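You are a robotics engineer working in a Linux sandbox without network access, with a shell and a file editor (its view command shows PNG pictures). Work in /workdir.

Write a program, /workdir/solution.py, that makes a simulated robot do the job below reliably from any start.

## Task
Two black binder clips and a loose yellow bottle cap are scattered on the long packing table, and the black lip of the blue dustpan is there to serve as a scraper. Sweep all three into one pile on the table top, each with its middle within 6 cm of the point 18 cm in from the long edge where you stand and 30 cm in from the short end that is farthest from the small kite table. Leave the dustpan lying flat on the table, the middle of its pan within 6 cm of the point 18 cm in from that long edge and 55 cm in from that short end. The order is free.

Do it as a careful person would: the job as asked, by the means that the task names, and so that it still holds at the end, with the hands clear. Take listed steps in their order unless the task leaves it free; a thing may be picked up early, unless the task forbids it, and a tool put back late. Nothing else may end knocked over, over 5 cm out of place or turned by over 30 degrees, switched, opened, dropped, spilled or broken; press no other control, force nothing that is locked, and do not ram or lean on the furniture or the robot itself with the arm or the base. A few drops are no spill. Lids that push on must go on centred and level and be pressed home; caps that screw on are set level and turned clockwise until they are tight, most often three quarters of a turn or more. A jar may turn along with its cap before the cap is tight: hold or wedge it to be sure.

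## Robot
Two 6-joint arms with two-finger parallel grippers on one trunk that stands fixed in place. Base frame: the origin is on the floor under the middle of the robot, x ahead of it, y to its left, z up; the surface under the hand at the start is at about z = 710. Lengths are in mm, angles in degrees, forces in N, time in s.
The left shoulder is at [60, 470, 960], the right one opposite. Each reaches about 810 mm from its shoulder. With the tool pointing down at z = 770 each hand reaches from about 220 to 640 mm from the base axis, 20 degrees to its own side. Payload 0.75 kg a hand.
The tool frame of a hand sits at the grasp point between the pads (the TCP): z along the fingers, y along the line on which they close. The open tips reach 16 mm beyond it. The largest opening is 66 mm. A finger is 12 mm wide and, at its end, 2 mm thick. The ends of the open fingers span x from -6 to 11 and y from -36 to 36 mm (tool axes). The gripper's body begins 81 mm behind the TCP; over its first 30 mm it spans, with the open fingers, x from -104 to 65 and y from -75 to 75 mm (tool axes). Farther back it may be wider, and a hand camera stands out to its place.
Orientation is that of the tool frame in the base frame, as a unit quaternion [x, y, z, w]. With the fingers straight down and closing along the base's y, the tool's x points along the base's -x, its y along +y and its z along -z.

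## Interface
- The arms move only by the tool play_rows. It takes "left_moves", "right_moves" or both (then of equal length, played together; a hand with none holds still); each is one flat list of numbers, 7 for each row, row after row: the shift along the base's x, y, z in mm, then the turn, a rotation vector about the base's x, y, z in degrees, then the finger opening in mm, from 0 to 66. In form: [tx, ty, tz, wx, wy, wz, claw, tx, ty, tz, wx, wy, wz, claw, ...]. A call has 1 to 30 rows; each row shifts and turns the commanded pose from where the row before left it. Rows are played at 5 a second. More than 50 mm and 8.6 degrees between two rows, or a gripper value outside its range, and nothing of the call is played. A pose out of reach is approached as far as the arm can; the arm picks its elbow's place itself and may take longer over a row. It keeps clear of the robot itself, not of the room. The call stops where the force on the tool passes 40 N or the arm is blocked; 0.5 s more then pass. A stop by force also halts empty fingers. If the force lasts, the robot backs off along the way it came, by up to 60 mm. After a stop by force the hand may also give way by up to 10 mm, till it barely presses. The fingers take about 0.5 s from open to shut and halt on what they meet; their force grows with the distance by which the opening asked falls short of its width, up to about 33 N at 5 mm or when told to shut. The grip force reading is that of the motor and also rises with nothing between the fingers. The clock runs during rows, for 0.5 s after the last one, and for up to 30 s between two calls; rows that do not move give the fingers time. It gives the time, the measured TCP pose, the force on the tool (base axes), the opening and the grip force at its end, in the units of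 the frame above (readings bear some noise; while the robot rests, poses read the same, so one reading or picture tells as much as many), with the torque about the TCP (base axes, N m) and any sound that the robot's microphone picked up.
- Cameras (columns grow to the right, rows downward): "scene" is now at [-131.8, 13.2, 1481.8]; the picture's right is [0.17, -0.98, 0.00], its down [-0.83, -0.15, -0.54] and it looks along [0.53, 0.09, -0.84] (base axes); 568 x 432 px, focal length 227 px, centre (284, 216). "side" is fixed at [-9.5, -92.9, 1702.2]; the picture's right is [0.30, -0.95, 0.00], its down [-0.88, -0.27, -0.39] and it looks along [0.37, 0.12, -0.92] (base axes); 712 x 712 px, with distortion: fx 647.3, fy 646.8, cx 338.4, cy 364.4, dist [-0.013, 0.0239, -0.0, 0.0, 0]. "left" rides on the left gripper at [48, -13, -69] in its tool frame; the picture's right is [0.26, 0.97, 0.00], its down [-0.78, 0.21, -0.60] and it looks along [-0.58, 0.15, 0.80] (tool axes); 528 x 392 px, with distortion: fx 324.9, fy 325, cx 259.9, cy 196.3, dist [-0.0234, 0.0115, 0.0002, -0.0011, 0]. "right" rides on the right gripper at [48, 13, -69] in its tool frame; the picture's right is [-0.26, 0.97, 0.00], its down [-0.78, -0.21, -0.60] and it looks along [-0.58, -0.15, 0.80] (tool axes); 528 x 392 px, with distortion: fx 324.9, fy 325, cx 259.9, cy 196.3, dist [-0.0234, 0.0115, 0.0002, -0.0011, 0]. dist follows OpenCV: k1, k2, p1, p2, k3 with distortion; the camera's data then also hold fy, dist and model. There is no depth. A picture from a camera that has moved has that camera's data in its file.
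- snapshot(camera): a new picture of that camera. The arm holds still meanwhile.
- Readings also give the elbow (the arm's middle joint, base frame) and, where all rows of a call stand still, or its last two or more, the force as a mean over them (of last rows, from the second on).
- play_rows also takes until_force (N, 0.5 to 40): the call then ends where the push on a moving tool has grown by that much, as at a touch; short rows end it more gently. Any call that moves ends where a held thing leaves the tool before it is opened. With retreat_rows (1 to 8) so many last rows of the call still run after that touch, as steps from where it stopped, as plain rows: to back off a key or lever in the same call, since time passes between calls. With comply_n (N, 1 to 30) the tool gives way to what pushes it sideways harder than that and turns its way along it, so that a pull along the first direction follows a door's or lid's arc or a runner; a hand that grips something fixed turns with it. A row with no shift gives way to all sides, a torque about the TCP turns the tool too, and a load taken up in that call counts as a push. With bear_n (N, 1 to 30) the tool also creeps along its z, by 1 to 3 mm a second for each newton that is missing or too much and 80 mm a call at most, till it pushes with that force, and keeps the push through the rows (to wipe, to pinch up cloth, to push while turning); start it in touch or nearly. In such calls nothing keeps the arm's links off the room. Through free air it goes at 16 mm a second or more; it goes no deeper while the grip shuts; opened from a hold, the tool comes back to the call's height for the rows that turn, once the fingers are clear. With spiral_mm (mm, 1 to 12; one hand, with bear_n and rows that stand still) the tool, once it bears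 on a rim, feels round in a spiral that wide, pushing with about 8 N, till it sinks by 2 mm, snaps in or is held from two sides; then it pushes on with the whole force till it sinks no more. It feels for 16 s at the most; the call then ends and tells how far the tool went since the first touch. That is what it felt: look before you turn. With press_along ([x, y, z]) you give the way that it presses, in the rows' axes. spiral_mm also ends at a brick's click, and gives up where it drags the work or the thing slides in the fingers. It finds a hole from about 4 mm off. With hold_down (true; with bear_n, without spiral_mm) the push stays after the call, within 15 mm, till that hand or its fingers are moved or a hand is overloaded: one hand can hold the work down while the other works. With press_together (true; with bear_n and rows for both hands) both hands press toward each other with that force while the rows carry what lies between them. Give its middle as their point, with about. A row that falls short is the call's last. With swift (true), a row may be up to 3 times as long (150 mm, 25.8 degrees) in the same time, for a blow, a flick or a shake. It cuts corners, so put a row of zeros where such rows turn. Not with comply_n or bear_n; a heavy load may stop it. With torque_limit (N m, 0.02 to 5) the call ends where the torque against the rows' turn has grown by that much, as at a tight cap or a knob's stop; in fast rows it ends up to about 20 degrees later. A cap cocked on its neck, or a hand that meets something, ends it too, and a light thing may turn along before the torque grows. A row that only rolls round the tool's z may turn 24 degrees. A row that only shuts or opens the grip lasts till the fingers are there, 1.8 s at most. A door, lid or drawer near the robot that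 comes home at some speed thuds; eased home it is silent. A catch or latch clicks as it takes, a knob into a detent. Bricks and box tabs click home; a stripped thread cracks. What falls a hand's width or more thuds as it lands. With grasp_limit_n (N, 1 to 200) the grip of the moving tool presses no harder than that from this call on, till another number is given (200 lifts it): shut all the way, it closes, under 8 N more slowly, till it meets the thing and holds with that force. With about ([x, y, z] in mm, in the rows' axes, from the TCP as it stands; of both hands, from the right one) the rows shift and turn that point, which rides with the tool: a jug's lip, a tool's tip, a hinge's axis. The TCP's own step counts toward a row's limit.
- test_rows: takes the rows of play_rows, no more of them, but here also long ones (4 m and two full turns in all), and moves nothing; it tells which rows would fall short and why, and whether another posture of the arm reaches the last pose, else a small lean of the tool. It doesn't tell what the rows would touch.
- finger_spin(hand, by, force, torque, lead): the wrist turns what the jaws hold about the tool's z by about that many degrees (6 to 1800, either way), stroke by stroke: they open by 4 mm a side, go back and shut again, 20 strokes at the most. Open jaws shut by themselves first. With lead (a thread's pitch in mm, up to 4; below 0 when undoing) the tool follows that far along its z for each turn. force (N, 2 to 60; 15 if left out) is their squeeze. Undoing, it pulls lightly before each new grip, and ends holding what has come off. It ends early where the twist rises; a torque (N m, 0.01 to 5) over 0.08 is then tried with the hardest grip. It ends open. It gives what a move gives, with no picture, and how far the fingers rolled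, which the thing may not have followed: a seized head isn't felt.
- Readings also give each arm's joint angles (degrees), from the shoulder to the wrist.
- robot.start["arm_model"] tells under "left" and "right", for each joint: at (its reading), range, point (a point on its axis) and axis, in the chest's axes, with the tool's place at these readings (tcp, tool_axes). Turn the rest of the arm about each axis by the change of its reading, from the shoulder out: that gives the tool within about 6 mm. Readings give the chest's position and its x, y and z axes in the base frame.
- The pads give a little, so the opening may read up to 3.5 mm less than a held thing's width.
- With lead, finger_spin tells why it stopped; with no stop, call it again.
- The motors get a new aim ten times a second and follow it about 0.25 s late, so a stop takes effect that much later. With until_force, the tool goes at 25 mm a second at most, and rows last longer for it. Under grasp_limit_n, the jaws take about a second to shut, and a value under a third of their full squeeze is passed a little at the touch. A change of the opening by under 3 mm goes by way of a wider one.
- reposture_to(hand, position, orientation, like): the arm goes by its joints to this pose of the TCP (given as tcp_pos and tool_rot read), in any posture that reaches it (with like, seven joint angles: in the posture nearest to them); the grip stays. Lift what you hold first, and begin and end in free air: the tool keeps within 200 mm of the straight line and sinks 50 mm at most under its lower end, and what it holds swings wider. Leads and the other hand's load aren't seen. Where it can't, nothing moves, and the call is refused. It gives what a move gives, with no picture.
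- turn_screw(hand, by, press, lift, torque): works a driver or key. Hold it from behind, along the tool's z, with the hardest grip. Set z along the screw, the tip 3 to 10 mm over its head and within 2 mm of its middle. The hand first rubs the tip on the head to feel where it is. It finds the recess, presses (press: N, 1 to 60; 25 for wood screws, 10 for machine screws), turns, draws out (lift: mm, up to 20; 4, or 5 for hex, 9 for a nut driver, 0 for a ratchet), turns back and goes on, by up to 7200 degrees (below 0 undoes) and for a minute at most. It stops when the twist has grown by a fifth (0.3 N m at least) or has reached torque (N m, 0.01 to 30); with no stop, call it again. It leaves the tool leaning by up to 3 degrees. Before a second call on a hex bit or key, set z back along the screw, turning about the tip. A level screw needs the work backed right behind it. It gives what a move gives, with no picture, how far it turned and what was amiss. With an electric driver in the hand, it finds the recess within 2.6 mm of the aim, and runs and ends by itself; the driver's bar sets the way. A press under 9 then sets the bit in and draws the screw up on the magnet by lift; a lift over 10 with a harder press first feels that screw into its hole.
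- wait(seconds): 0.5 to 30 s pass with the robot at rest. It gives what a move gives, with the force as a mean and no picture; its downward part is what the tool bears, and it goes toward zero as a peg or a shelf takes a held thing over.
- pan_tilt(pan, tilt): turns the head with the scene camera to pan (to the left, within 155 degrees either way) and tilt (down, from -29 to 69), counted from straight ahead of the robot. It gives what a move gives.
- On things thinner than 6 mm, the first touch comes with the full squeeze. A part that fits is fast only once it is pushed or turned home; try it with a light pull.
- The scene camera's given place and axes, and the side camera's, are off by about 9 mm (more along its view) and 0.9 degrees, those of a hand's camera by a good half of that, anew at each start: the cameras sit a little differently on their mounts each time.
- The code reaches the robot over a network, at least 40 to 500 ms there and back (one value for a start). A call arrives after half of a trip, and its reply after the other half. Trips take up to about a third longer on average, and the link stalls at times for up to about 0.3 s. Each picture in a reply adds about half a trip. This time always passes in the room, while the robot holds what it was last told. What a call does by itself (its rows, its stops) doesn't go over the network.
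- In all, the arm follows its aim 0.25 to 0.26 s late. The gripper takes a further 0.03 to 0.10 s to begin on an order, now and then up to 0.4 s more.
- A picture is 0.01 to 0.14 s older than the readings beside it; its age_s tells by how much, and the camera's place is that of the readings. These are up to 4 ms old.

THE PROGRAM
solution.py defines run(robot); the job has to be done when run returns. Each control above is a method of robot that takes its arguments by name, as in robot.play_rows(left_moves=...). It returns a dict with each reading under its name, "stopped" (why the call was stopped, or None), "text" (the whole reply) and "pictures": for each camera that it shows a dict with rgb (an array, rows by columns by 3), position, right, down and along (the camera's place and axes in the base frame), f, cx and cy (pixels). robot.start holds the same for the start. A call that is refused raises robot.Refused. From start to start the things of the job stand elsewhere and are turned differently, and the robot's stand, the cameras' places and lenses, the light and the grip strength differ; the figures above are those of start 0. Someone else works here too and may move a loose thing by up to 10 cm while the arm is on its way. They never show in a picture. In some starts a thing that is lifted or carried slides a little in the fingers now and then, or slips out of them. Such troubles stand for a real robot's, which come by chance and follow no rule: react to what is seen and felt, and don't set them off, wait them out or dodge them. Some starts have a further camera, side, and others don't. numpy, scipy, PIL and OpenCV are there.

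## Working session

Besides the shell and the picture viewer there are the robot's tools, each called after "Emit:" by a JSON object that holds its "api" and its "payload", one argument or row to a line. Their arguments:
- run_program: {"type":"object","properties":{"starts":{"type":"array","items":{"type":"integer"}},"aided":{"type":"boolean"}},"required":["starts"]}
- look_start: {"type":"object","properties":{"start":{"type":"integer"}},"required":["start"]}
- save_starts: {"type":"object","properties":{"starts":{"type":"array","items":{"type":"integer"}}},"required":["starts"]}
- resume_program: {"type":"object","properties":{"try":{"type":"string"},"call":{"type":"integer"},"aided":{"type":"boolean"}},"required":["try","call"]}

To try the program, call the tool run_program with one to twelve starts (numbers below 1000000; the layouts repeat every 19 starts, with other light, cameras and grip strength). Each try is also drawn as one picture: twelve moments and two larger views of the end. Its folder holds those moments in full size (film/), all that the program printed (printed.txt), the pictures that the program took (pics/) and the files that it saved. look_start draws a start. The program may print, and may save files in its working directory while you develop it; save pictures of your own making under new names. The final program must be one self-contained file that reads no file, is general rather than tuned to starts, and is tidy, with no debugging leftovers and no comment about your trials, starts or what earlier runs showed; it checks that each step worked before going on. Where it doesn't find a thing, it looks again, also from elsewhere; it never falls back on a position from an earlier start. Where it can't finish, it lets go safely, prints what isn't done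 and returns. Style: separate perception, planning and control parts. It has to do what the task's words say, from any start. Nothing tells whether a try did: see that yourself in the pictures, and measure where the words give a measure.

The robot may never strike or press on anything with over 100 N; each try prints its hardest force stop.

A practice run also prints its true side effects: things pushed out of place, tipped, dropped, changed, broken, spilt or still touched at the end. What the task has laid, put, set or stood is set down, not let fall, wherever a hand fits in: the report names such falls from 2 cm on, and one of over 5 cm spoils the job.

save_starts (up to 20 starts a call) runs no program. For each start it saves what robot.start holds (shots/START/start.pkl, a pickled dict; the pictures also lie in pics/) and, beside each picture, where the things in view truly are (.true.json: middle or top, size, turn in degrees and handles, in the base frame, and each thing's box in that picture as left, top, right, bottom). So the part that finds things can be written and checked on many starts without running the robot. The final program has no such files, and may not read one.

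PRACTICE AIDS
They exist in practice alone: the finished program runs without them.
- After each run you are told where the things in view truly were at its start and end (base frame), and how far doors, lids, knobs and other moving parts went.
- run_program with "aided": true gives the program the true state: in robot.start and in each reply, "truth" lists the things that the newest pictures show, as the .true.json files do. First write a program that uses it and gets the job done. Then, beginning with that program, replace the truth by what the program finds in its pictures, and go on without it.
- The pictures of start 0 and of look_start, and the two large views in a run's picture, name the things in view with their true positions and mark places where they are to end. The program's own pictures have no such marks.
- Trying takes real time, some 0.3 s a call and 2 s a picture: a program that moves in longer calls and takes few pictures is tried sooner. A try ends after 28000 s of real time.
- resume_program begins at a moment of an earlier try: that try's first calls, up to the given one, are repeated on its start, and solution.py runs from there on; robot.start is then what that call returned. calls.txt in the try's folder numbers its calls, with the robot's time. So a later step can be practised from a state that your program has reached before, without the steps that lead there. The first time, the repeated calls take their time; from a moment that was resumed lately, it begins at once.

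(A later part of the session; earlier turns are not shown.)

```bash
cd /workdir && cat src/00_head.py src/10_perception.py
```

```text
"""Sweep two binder clips and a bottle cap into a pile with a dustpan's lip.

The dustpan is pinched at the root of its handle. That pinch acts as a hinge:
in the air the pan hangs lip down with its handle resting against the hand, and
on the table the lip bears only the pan's own weight. The lip either pushes a
thing ahead of the pan or draws it back toward the hand; one end of it may be
raised to spare other things. Each stroke is planned from a new look at the
table. Where one arm cannot reach, it lays the pan down for the other.

Parts: geometry, perception, planning, control, and the job that joins them.
Lengths are in mm and angles in degrees, in the base frame unless noted.
"""
import copy
import itertools
from dataclasses import dataclass, replace

import cv2
import numpy as np
from scipy import ndimage
from scipy.optimize import least_squares
from scipy.spatial.transform import Rotation

# =============================================================================
# Geometry
# =============================================================================

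# The task: places are (in from the long edge, in from the short end).
TABLE_Z = 710.0
PILE_PLACE = (180.0, 300.0)
PAN_PLACE = (180.0, 550.0)
LITTER = ("cap", "clip", "clip")
LITTER_Z = TABLE_Z + 8.0

# The robot.
HANDS = ("left", "right")
SIDE = {"left": 1.0, "right": -1.0}
OTHER = {"left": "right", "right": "left"}
SHOULDER = {hand: np.array([60.0, 470.0 * SIDE[hand], 960.0]) for hand in HANDS}
UPPER_ARM, FOREARM, WRIST_TO_TCP = 306.0, 300.0, 200.0
PLATE_FRONT, PLATE_BACK, PLATE_HALF_WIDTH = 169.3, -233.6, 580.5
PLATE_TOP, PLATE_BOTTOM = 850.5, 800.0
TOOL_DOWN = np.diag([-1.0, 1.0, -1.0])
HAND_CAMERA = np.array([55.0, 0.0, -82.0])      # black, and of a clip's size
OPEN = 66.0
OPEN_FINGER = np.array([[-2.3, 33, 16.7], [7.9, 33, 16.7], [-8.3, 33, -15],
                        [14.8, 33, -15], [-8.3, 46, -15], [14.8, 46, -15]])

# The dustpan, in its own frame: the origin is the middle of the lip's edge and
# x runs from the handle to the lip.
PAN_HALF_WIDTH, PAN_DEPTH, PAN_HEIGHT, PAN_LENGTH = 121.5, 215.5, 48.0, 341.0
PAN_MIDDLE = np.array([-118.0, 0.0, 0.0])
GRIP = np.array([-234.0, 0.0, 41.0])

UP = np.array([0.0, 0.0, 1.0])


def wrap(angle):
    return (angle + 180.0) % 360.0 - 180.0


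def length(vectors):
    return np.linalg.norm(vectors, axis=-1)


def bearing(vectors):
    return np.degrees(np.arctan2(vectors[..., 1], vectors[..., 0]))


def heading(angle):
    """Unit vectors in the table's plane."""
    angle = np.radians(angle)
    return np.stack([np.cos(angle), np.sin(angle)], axis=-1)


def at_height(xy, z):
    xy = np.asarray(xy, float)
    z = np.broadcast_to(z, xy.shape[:-1])
    return np.concatenate([xy, z[..., None]], axis=-1)


def turn(axis, angle):
    """Rotation matrices about "x", "y" or "z"."""
    k = "xyz".index(axis)
    i, j = (k + 1) % 3, (k + 2) % 3
    angle = np.radians(angle)
    matrix = np.zeros(np.shape(angle) + (3, 3))
    matrix[..., k, k] = 1.0
    matrix[..., i, i] = matrix[..., j, j] = np.cos(angle)
    matrix[..., j, i] = np.sin(angle)
    matrix[..., i, j] = -np.sin(angle)
    return matrix


def from_rotvec(vector):
    return Rotation.from_rotvec(np.array(vector, float), degrees=True).as_matrix()


def to_rotvec(matrix):
    return Rotation.from_matrix(matrix).as_rotvec(degrees=True)


class Batch:
    """A record whose fields may be arrays over many alternatives; indexing picks from them."""

    def __getitem__(self, index):
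        return type(self)(*(field[index] for field in vars(self).values()))


@dataclass
class Pose(Batch):
    pos: np.ndarray
    rot: np.ndarray

    def point(self, local):
        return self.pos + self.rot @ np.asarray(local, float)

    def points(self, local):
        return self.pos[..., None, :] + local @ np.swapaxes(self.rot, -1, -2)

    def nudged(self, shift, rotvec, pivot):
        """This pose turned about a point and then shifted."""
        rot = from_rotvec(rotvec)
        return Pose(pivot + shift + rot @ (self.pos - pivot), rot @ self.rot)

    @property
    def yaw(self):
        """Where the lip points, both for the pan and for a tool that holds it."""
        return wrap(bearing(self.rot[..., 1]) - 90.0)


def raised(pose, height):
    return Pose(pose.pos + height * UP, pose.rot)


def pan_pose(lip, yaw, pitch=0.0, lift=0.0, bank=0.0):
    """The pan with the lower end of its lip `lift` above the table."""
    height = TABLE_Z + lift + PAN_HALF_WIDTH * np.abs(np.sin(np.radians(bank)))
    return Pose(at_height(lip, height), turn("z", yaw) @ turn("x", bank) @ turn("y", pitch))


@dataclass
class Table:
    """The table's near corner on the robot's left, away from the kite table."""
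    corner: np.ndarray
    yaw: float

    def place(self, from_edge, from_end):
        return self.corner + from_edge * heading(self.yaw) + from_end * heading(self.yaw - 90)

    def from_edge(self, xy):
        return (xy - self.corner) @ heading(self.yaw)

    def from_end(self, xy):
        return (xy - self.corner) @ heading(self.yaw - 90)

    def inset(self, xy):
        return np.minimum(self.from_edge(xy), self.from_end(xy))


# =============================================================================
# Perception
# =============================================================================

EDGE_BEVEL = 5.0
FARTHEST_LITTER = 720.0     # no lip gets behind a thing that lies farther ahead
MAP_CELL = 2.0
MAP_ORIGIN = np.array([60.0, -760.0])
MAP_XY = MAP_ORIGIN + MAP_CELL * np.moveaxis(np.indices((400, 720)), 0, -1)


class View:
    """An undistorted picture with its camera's pose and its colour features."""

    def __init__(self, picture, tools=()):
        axes = np.array([picture[key] for key in ("right", "down", "along")], float)
        self.camera = Pose(np.array(picture["position"], float), axes.T)
        self.focal = np.array([picture["f"], picture.get("fy", picture["f"])], float)
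        self.centre = np.array([picture["cx"], picture["cy"]], float) - 0.5
        rgb = np.asarray(picture["rgb"], np.float32)
        lens = np.diag([*self.focal, 1.0])
        lens[:2, 2] = self.centre
        dist = np.array(picture.get("dist", np.zeros(5)), float)
        maps = cv2.initUndistortRectifyMap(lens, dist, None, lens, rgb.shape[1::-1], cv2.CV_32FC1)
        rgb = cv2.remap(rgb, *maps, cv2.INTER_LINEAR, borderMode=cv2.BORDER_REPLICATE)
        red, green, blue = cv2.split(cv2.GaussianBlur(rgb, (0, 0), 0.6))

        warmth = (red - blue) / (red + blue + 20)
        tint = (green - red) / (green + red + 20)
        wood = (warmth > 0.22) & (np.abs(tint + 0.13) < 0.08) & (red > 90)

        def of_wood(feature, usual):
            return float(np.median(feature[wood])) if wood.any() else usual

        # These three are 1 on the bare table; greenness is 0 there.
        self.light = red / of_wood(red, 185.0)
        self.chroma = (red - blue) / of_wood(red - blue, 95.0)
        self.warmth = warmth / of_wood(warmth, 0.32)
        self.greenness = tint - of_wood(tint, -0.13)
        self.blue = (warmth < -0.09) & (blue - red > 18)
        self.bluish = (warmth < 0.02) & (blue - green > 0.075 * (blue + green + 20))
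        self.black = ~self.blue & (self.chroma < 0.5) & (self.light < 0.62)
        self.decoys = [tool.point(HAND_CAMERA) for tool in tools]
        self.fingers = np.zeros_like(self.black)

    def seen_from(self, camera):
        view = copy.copy(self)
        view.camera = camera
        return view

    def nudged(self, error):
        return self.seen_from(self.camera.nudged(error[:3], error[3:6], self.camera.pos))

    def project(self, points):
        local = (points - self.camera.pos) @ self.camera.rot
        return local[..., :2] / np.maximum(local[..., 2:], 1.0) * self.focal + self.centre

    def ground(self, pixels, z=TABLE_Z):
        """Where the rays through pixels meet a level plane."""
        rays = at_height((pixels - self.centre) / self.focal, 1.0) @ self.camera.rot.T
        reach = (z - self.camera.pos[2]) / np.minimum(rays[..., 2:], -1e-3)
        return self.camera.pos[:2] + rays[..., :2] * reach

    def sample(self, feature, points):
        """A feature's values at a grid of points; 0 outside the picture."""
        pixels = self.project(points).astype(np.float32)
        return cv2.remap(feature.astype(np.float32), pixels, None, cv2.INTER_LINEAR)

    def top_view(self, feature, z=TABLE_Z):
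        return self.sample(feature, at_height(MAP_XY, z))

    def shows(self, pixels):
        size = np.array(self.light.shape[::-1])
        return np.all((pixels > 3) & (pixels < size - 4), axis=-1)


def robust_fit(residuals, spread, scales, starts=None):
    """Fit corrections of a known spread about zero, ignoring ever finer outliers."""
    spread = np.array(spread, float)

    def weighted(x, scale):
        error = residuals(x) / scale
        return np.r_[np.sign(error) * np.sqrt(np.log1p(error ** 2)), x / spread]

    x = np.zeros(len(spread))
    if starts is not None:
        x = min(np.array(starts, float), key=lambda s: np.sum(weighted(s, scales[0]) ** 2))
    for scale in scales:
        x = x + spread * least_squares(lambda step: weighted(x + spread * step, scale),
                                       np.zeros(len(x)), ftol=1e-4, max_nfev=30).x
    return x


def largest_region(mask):
    labels, count = ndimage.label(mask)
    if not count:
        return mask
    return labels == 1 + np.argmax(np.bincount(labels.ravel())[1:])


def zero_crossings(feature, where):
    """Subpixel (column, row) places within a mask where a feature changes sign."""
    found = []
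    for dx, dy in ((1, 0), (0, 1)):
        there = feature[dy:, dx:]
        window = np.s_[:there.shape[0], :there.shape[1]]
        rows, cols = np.nonzero((feature[window] * there < 0) & where[window])
        share = feature[rows, cols] / (feature[rows, cols] - there[rows, cols])
        found.append(np.c_[cols + dx * share, rows + dy * share])
    return np.vstack(found)


def thinned(points, count=200):
    return points[::max(1, len(points) // count)]


def outline_distance(pixels, shapes):
    """Signed distance to the outline of several convex shapes, given by their corners."""
    distance = np.full(len(pixels), np.inf)
    for corners in shapes:
        hull = corners[cv2.convexHull(corners.astype(np.float32), returnPoints=False)[:, 0]]
        sides = np.roll(hull, -1, axis=0) - hull
        normals = sides[:, ::-1] * [1, -1] / (length(sides)[:, None] + 1e-9)
        normals = np.vstack([normals, np.eye(2), -np.eye(2)])
        distance = np.minimum(distance, (pixels @ normals.T - (hull @ normals.T).max(0)).max(1))
    return distance


# ----------------------------------------------------------------- cameras ---

def calibrate_head(view):
    """The scene camera's true pose, from the edges of the robot's own plate."""
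    rim = [(PLATE_FRONT, y, 0) for y in np.linspace(-330, 330, 40)]
    for side in (-1, 1):
        rim += [(PLATE_BACK, side * y, 180) for y in np.linspace(90, 520, 20)]
        rim += [(x, side * PLATE_HALF_WIDTH, side * 90) for x in np.linspace(-220, 160, 30)]
    places, outward = np.array(rim)[:, :2], heading(np.array(rim)[:, 2])
    error = np.zeros(6)
    for search, scales in ((45, (12, 3)), (8, (1,))):
        steps = np.arange(-search, search, 0.5)
        probes = at_height(places[:, None] + outward[:, None] * steps[:, None], PLATE_TOP)
        guess = view.nudged(error)
        rise = ndimage.gaussian_filter1d(guess.sample(view.light, probes), 4, order=1)
        pixels = guess.project(probes[np.arange(len(probes)), rise.argmax(1)])
        good = (rise.max(1) > 0.01) & view.shows(pixels)

        def residuals(x):
            offsets = view.nudged(x).ground(pixels, PLATE_TOP) - places
            return (offsets * outward).sum(1)[good]

        error = robust_fit(residuals, [6, 6, 10, 0.7, 0.7, 0.7], scales, [error])
    return view.nudged(error).camera


def calibrate_hand(view, tool, finger_mask):
    """A hand camera's view, moved to where its open fingers show it to sit."""
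    fingers = [tool.points(OPEN_FINGER * [1, side, 1]) for side in (-1, 1)]
    dark = ndimage.binary_opening(finger_mask, np.ones((5, 5)))
    pixels = zero_crossings(ndimage.gaussian_filter(dark * 1.0, 1) - 0.5, np.ones_like(dark))
    tips = view.project(np.array([finger[:2].mean(0) for finger in fingers]))
    pixels = thinned(pixels[length(pixels[:, None] - tips).min(1) < 65])

    def residuals(shift):
        return outline_distance(pixels, [view.project(f - shift) for f in fingers])

    starts = list(itertools.product(np.arange(-10, 11, 2.5), repeat=3))
    view = view.nudged(np.r_[robust_fit(residuals, [2, 2, 2], (4, 1), starts), np.zeros(3)])
    view.fingers = ndimage.binary_dilation(dark, iterations=5)
    return view


# ------------------------------------------------------------------- table ---

def table_top(view):
    """The table's surface in the top view, shaded parts included."""
    wood = (view.chroma > 0.5) | ((view.warmth > 0.85) & (view.chroma > 0.26))
    return largest_region(ndimage.binary_opening(view.top_view(wood) > 0.5, iterations=2))


def short_end_points(view):
    """Points of the top view where the lit table top ends on the left."""
    wood = view.top_view((view.chroma > 0.45) & (view.light > 0.68)) > 0.5
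    wood = largest_region(ndimage.binary_opening(wood, iterations=2))
    rows = np.flatnonzero(wood.any(1))
    cols = wood.shape[1] - 1 - wood[rows, ::-1].argmax(1)
    points = MAP_XY[rows, cols] + [0, EDGE_BEVEL]
    return points[view.shows(view.project(at_height(points, TABLE_Z)))]


def long_edge_points(view):
    """Points of the top view where the table top ends toward the robot."""
    wood = table_top(view)
    cols = np.flatnonzero(wood.any(0))
    points = MAP_XY[wood[:, cols].argmax(0), cols] - [EDGE_BEVEL, 0]
    return points[view.shows(view.project(at_height(points, TABLE_Z)))]


def straight_part(points, direction):
    """Most of the points that lie on one line running roughly in a direction."""
    best = points[:0]
    for angle in direction + np.arange(-12, 12.1, 0.5):
        across = points @ heading(angle + 90)
        together = np.abs(across[:, None] - across) < 3.0
        if len(points) and together.sum(1).max() > len(best):
            best = points[together[together.sum(1).argmax()]]
    return best


def find_short_end(scene):
    """A table whose short end is right and whose long edge is yet to be found, or None."""
    points = straight_part(short_end_points(scene), 0.0)
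    if len(points) < 50:
        return None
    slope, offset = np.polyfit(points[:, 0], points[:, 1], 1)
    return Table(np.array([0.0, offset]), float(np.degrees(np.arctan(slope))))


def register(view, table, landmarks, edge_known):
    """Correct a hand camera's view by the table's edges and by litter placed before.

    Returns the view and the table, or None where too little is seen to do so.
    """
    def pixels_of(points, z):
        return view.project(at_height(np.reshape(points, (-1, 2)), z))

    edge = straight_part(long_edge_points(view), 90.0)
    if len(edge) < 50:
        return None
    end = short_end_points(view)
    end = straight_part(end[np.abs(table.from_end(end)) < 70], 0.0)
    edge_pixels = thinned(pixels_of(edge, TABLE_Z), 12)
    end_pixels = thinned(pixels_of(end if len(end) > 40 else [], TABLE_Z), 6)
    pairs = [(seen.xy, mark.xy) for seen in find_litter(view) for mark in landmarks
             if seen.kind == mark.kind and length(seen.xy - mark.xy) < 90]
    seen_pixels = pixels_of([seen for seen, _ in pairs], LITTER_Z)
    marks = np.reshape([mark for _, mark in pairs], (-1, 2))

    def residuals(x):
        guess = view.nudged(x)
        return np.r_[table.from_edge(guess.ground(edge_pixels)) - x[6],
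                     table.from_end(guess.ground(end_pixels)),
                     np.repeat(guess.ground(seen_pixels, LITTER_Z) - marks, 4)]

    start = np.r_[np.zeros(6), 0.0 if edge_known else np.median(table.from_edge(edge))]
    spread = [6, 6, 6, 3, 3, 3, 0.1 if edge_known else 1000.0]
    x = robust_fit(residuals, spread, (25, 8, 3), [start])
    view = view.nudged(x)
    if not edge_known and not np.any(length(view.ground(seen_pixels, LITTER_Z) - marks) < 8):
        return None
    return view, Table(table.place(x[6], 0.0), table.yaw)


# ------------------------------------------------------------------ litter ---

@dataclass
class Sighting:
    kind: str
    xy: np.ndarray
    strength: float


def small_regions(mask, smallest, widest):
    """Index arrays of the top view's regions with at least an area and at most a width."""
    labels, _ = ndimage.label(mask, np.ones((3, 3)))
    for number, box in enumerate(ndimage.find_objects(labels), start=1):
        region = labels[box] == number
        if max(region.shape) * MAP_CELL <= widest:
            rows, cols = np.nonzero(ndimage.binary_opening(region, iterations=2))
            if len(rows) * MAP_CELL ** 2 >= smallest:
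                yield rows + box[0].start, cols + box[1].start


def find_litter(view, table=None):
    """The cap and the clips that stand free in a view, the surest first."""
    light, chroma, warmth, greenness, blue = (view.top_view(feature, LITTER_Z) for feature in (
        view.light, view.chroma, view.warmth, view.greenness, view.blue))
    shade = np.clip(ndimage.grey_closing(light, 35), 0.5, 1.0)
    light, chroma = light / shade, chroma / shade
    pan = ndimage.binary_dilation(ndimage.binary_opening(blue > 0.5, iterations=2), iterations=3)
    dark = ((light < 0.52) | (chroma < 0.22)) & ~pan
    wood = (chroma > 0.5) & (greenness > -0.045)

    def bareness(cells):
        """The share of bare table around a region; 0 where no litter can be."""
        xy = MAP_XY[cells].mean(0)
        if (xy[0] > FARTHEST_LITTER or (table is not None and table.inset(xy) < -10)
                or any(length(view.ground(view.project(decoy), LITTER_Z) - xy) < 42
                       for decoy in view.decoys)):
            return 0.0
        region = np.zeros_like(wood)
        region[cells] = True
        region = ndimage.binary_dilation(region, iterations=4)
        return wood[ndimage.binary_dilation(region, iterations=4) & ~region].mean()

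    caps, clips = [], []
    for cells in small_regions((greenness > 0.055) & (warmth > 0.6) & (light > 0.35), 350, 80):
        if bareness(cells) > 0.4:
            caps.append(Sighting("cap", MAP_XY[cells].mean(0), greenness[cells].sum()))
    for cells in small_regions(dark, 260, 110):
        blackness = 1 - np.percentile(light[cells], 10)
        if blackness > 0.6 and np.percentile(chroma[cells], 25) < 0.36 and bareness(cells) > 0.62:
            clips += [Sighting("clip", xy, blackness + bareness(cells))
                      for xy in clip_middles(MAP_XY[cells], view)]
    caps.sort(key=lambda seen: -seen.strength)
    clips.sort(key=lambda seen: -seen.strength)
    return caps[:1] + clips[:2]


def clip_middles(points, view):
    """The middle of a black patch, or two middles if it is too large for one clip."""
    middle = points.mean(0)
    slant = length(middle - view.camera.pos[:2]) / (view.camera.pos[2] - LITTER_Z)
    if len(points) * MAP_CELL ** 2 < 920 + 300 * slant:
        return [middle]
    along = (points - middle) @ np.linalg.svd(points - middle, full_matrices=False)[2][0]
    return [points[along < 0].mean(0), points[along >= 0].mean(0)]


def find_clutter(scene, table, litter, pan):
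    """A top view that numbers whatever else lies on the table, clear film included."""
    warmth = ndimage.gaussian_filter(scene.top_view(scene.warmth), 2)
    greenness = ndimage.gaussian_filter(scene.top_view(scene.greenness), 2)
    clutter = (warmth < 0.87) | (np.abs(greenness) > 0.04)
    plate_edge = scene.ground(scene.project(np.array([PLATE_FRONT, 0.0, PLATE_TOP])))
    clutter &= (table.inset(MAP_XY) > 16) & (MAP_XY[..., 0] > plate_edge[0] + 16)
    for thing in litter:
        clutter &= length(MAP_XY - thing.xy) > 30
    pixels = scene.project(at_height(MAP_XY[clutter], TABLE_Z))
    clutter[clutter] = outline_distance(pixels, pan_shapes(scene, pan)) > 4
    return ndimage.label(ndimage.binary_opening(clutter, np.ones((10, 10))))[0]


# ----------------------------------------------------------------- dustpan ---

def pan_solids():
    """Convex parts of the dustpan: its tray, its two side walls and its handle."""
    wall = np.array([[-PAN_DEPTH, 0, PAN_HEIGHT], [-PAN_DEPTH, -1.5, 0],
                     [-1, 0, 0], [-164, 0, PAN_HEIGHT - 2]]) + [0, PAN_HALF_WIDTH, 0]
    walls = [wall, wall * [1, -1, 1]]
    circle = heading(np.arange(0, 360, 45))
    handle = [np.c_[np.full(8, x), radius * circle + [0, z]] for x, radius, z in
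              ((-PAN_DEPTH, 12.6, 39.2), (-325.5, 11.5, 50.3), (-PAN_LENGTH, 4.0, 50.3))]
    return [np.vstack([w[:3] for w in walls]), *walls, np.vstack(handle)]


PAN_SOLIDS = pan_solids()


def pan_shapes(view, pan):
    return [view.project(pan.points(solid)) for solid in PAN_SOLIDS]


def pan_background(view, blue):
    """Above 0 on wood and on the pale floor; below 0 on the pan, even where it glares."""
    pan = blue | view.bluish | (view.black & ndimage.maximum_filter(blue, 61) & ~view.fingers)
    paleness = np.where(ndimage.binary_fill_holes(pan) & ~view.black, -1, view.light - 0.62)
    return np.where(ndimage.maximum_filter(view.chroma, 7) > 0.3, view.chroma - 0.3, paleness)


def match_outline(view, blue, pan_at, spread, scales, starts=None):
    """Fit pan_at(x) to a blue region. Returns x and the share of its outline that agrees."""
    background = pan_background(view, blue)
    near_blue = ndimage.binary_dilation(blue, iterations=2) & ~view.fingers
    blue_outline = zero_crossings(background, near_blue)
    if len(blue_outline) < 25:
        return np.zeros(len(spread)), 0.0
    inside = thinned(np.argwhere(blue)[:, ::-1], 60)

    def distance(pixels, x):
        return outline_distance(pixels, pan_shapes(view, pan_at(x)))

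    def fit(outline, scales, starts):
        pixels = np.vstack([inside, thinned(outline)])
        least = np.where(np.arange(len(pixels)) < len(inside), 0.0, -np.inf)
        return robust_fit(lambda x: np.maximum(distance(pixels, x), least), spread, scales, starts)

    x = fit(blue_outline, scales, starts)
    # The black lip's edge is told from other dark things by lying on the first fit.
    on_wood = ndimage.maximum_filter(view.chroma > 0.3, 3) & ndimage.maximum_filter(blue, 61)
    edges = zero_crossings(background, near_blue | (on_wood & ~view.fingers))
    for _ in range(2):
        x = fit(edges[np.abs(distance(edges, x)) < 4 * scales[-1]], scales[-1:], [x])
    return x, float(np.mean(np.exp(-(distance(blue_outline, x) / (4 * scales[-1])) ** 2)))


def blue_on_table(scene):
    """The largest blue region over the table's near part."""
    xy = scene.ground(np.moveaxis(np.indices(scene.blue.shape)[::-1], 0, -1))
    near = np.all((xy > MAP_XY[0, 0]) & (xy < MAP_XY[-1, -1]), axis=-1)
    return largest_region(scene.blue & near)


def blue_near(view, pan, margin):
    """The blue within so many pixels of where the pan should be."""
    blue = view.blue.copy()
    blue[blue] = outline_distance(np.argwhere(blue)[:, ::-1], pan_shapes(view, pan)) < margin
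    return blue


def pan_mismatch(view, pan):
    """The pixels that speak against a pose, as a share of the pan's.

    They show wood within the pan or blue beside it; an arm in front of it is neither.
    """
    shapes = pan_shapes(view, pan)
    corners = np.vstack(shapes)
    pixels = np.argwhere(np.ones_like(view.blue))[:, ::-1]
    pixels = pixels[np.all((pixels > corners.min(0) - 15) & (pixels < corners.max(0) + 15), axis=1)]
    distance = outline_distance(pixels, shapes)
    wood, blue = (mask[pixels[:, 1], pixels[:, 0]] for mask in (view.warmth > 0.7, view.blue))
    against = (wood & (distance < -1.5)) | (blue & (distance > 1.5) & (distance < 15))
    return against.sum() / max((distance < 0).sum(), 1)


def find_pan(scene):
    """The pose of the dustpan lying on the table, or None."""
    blue = blue_on_table(scene)
    if blue.sum() < 150:
        return None
    middle = scene.ground(np.argwhere(blue).mean(0)[::-1], TABLE_Z + 20)
    best, best_share = None, 0.6
    for yaw in range(0, 360, 30):
        def pan_at(x):
            return pan_pose(middle + x[:2] + 145 * heading(yaw + x[2]), wrap(yaw + x[2]))

        x, share = match_outline(scene, blue, pan_at, [40, 40, 20], (5, 0.7))
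        share -= 3 * pan_mismatch(scene, pan_at(x))
        if share > best_share:
            best, best_share = pan_at(x), share
    if best is not None and pan_mismatch(scene, best) > 0.002:
        return propped_up(scene, blue, best)
    return best


def propped_up(scene, blue, flat):
    """The pose of a pan that has come to lie on a thing, from its best flat pose."""
    def pan_at(x):
        pan = flat.nudged(at_height(x[:2], 0.0), x[2:], flat.point(PAN_MIDDLE))
        return raised(pan, TABLE_Z - pan.points(PAN_SOLIDS[0])[:, 2].min())

    starts = [[0, 0, *(4 * heading(angle)), 0] for angle in range(0, 360, 45)]
    fits = [match_outline(scene, blue, pan_at, [15, 15, 3, 3, 3], (2, 0.7), [x]) for x in starts]
    return pan_at(max(fits, key=lambda fit: fit[1])[0])


def tool_over_pan(view, tool, pan):
    """The true pose of a hand, read as `tool`, whose camera looks down on the pan; or None."""
    def pan_at(x):
        return pan.nudged(-x[:3], -x[3:], tool.pos + x[:3])

    blue = ndimage.binary_opening(view.blue | view.bluish, iterations=2)
    blue = ndimage.binary_propagation(blue & blue_near(view, pan, 0), mask=blue)
    spread = [4, 4, 3, 1.5, 1.5, 1.5]
    starts = [np.r_[aside * pan.rot[:, 1], 0, 0, 0] for aside in (0, -14, 14, -28, 28)]
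    fits = [match_outline(view, blue, pan_at, spread, (20, 5, 1.2), [x]) for x in starts]
    x, share = max(fits, key=lambda fit: fit[1])
    believable = share > 0.78 and length(x[:3]) < 40 and length(x[3:]) < 16
    return tool.nudged(x[:3], x[3:], tool.pos) if believable else None


def held_pan_error(scene, pan):
    """How the held pan differs from where it is thought to hang, or None if it is not seen.

    Returns a shift, a turn about the grip, and a further swing about the hinge.
    """
    grip = pan.point(GRIP)

    def parts(x):
        return x[:3], pan.rot @ [x[3], 0, x[4]], x[5]

    def pan_at(x):
        shift, rotvec, swing = parts(x)
        return pan.nudged(0, pan.rot[:, 1] * swing, grip).nudged(shift, rotvec, grip)

    blue = largest_region(blue_near(scene, pan, 35))
    starts = [[0, 0, 0, roll, 0, swing] for roll in (-10, 0, 10) for swing in range(-20, 41, 5)]
    spread = [3.5, 3.5, 3, 1.2, 1.2, 6]
    x, share = match_outline(scene, blue, pan_at, spread, (4, 0.7), starts)
    return parts(x) if share > 0.6 else None
```

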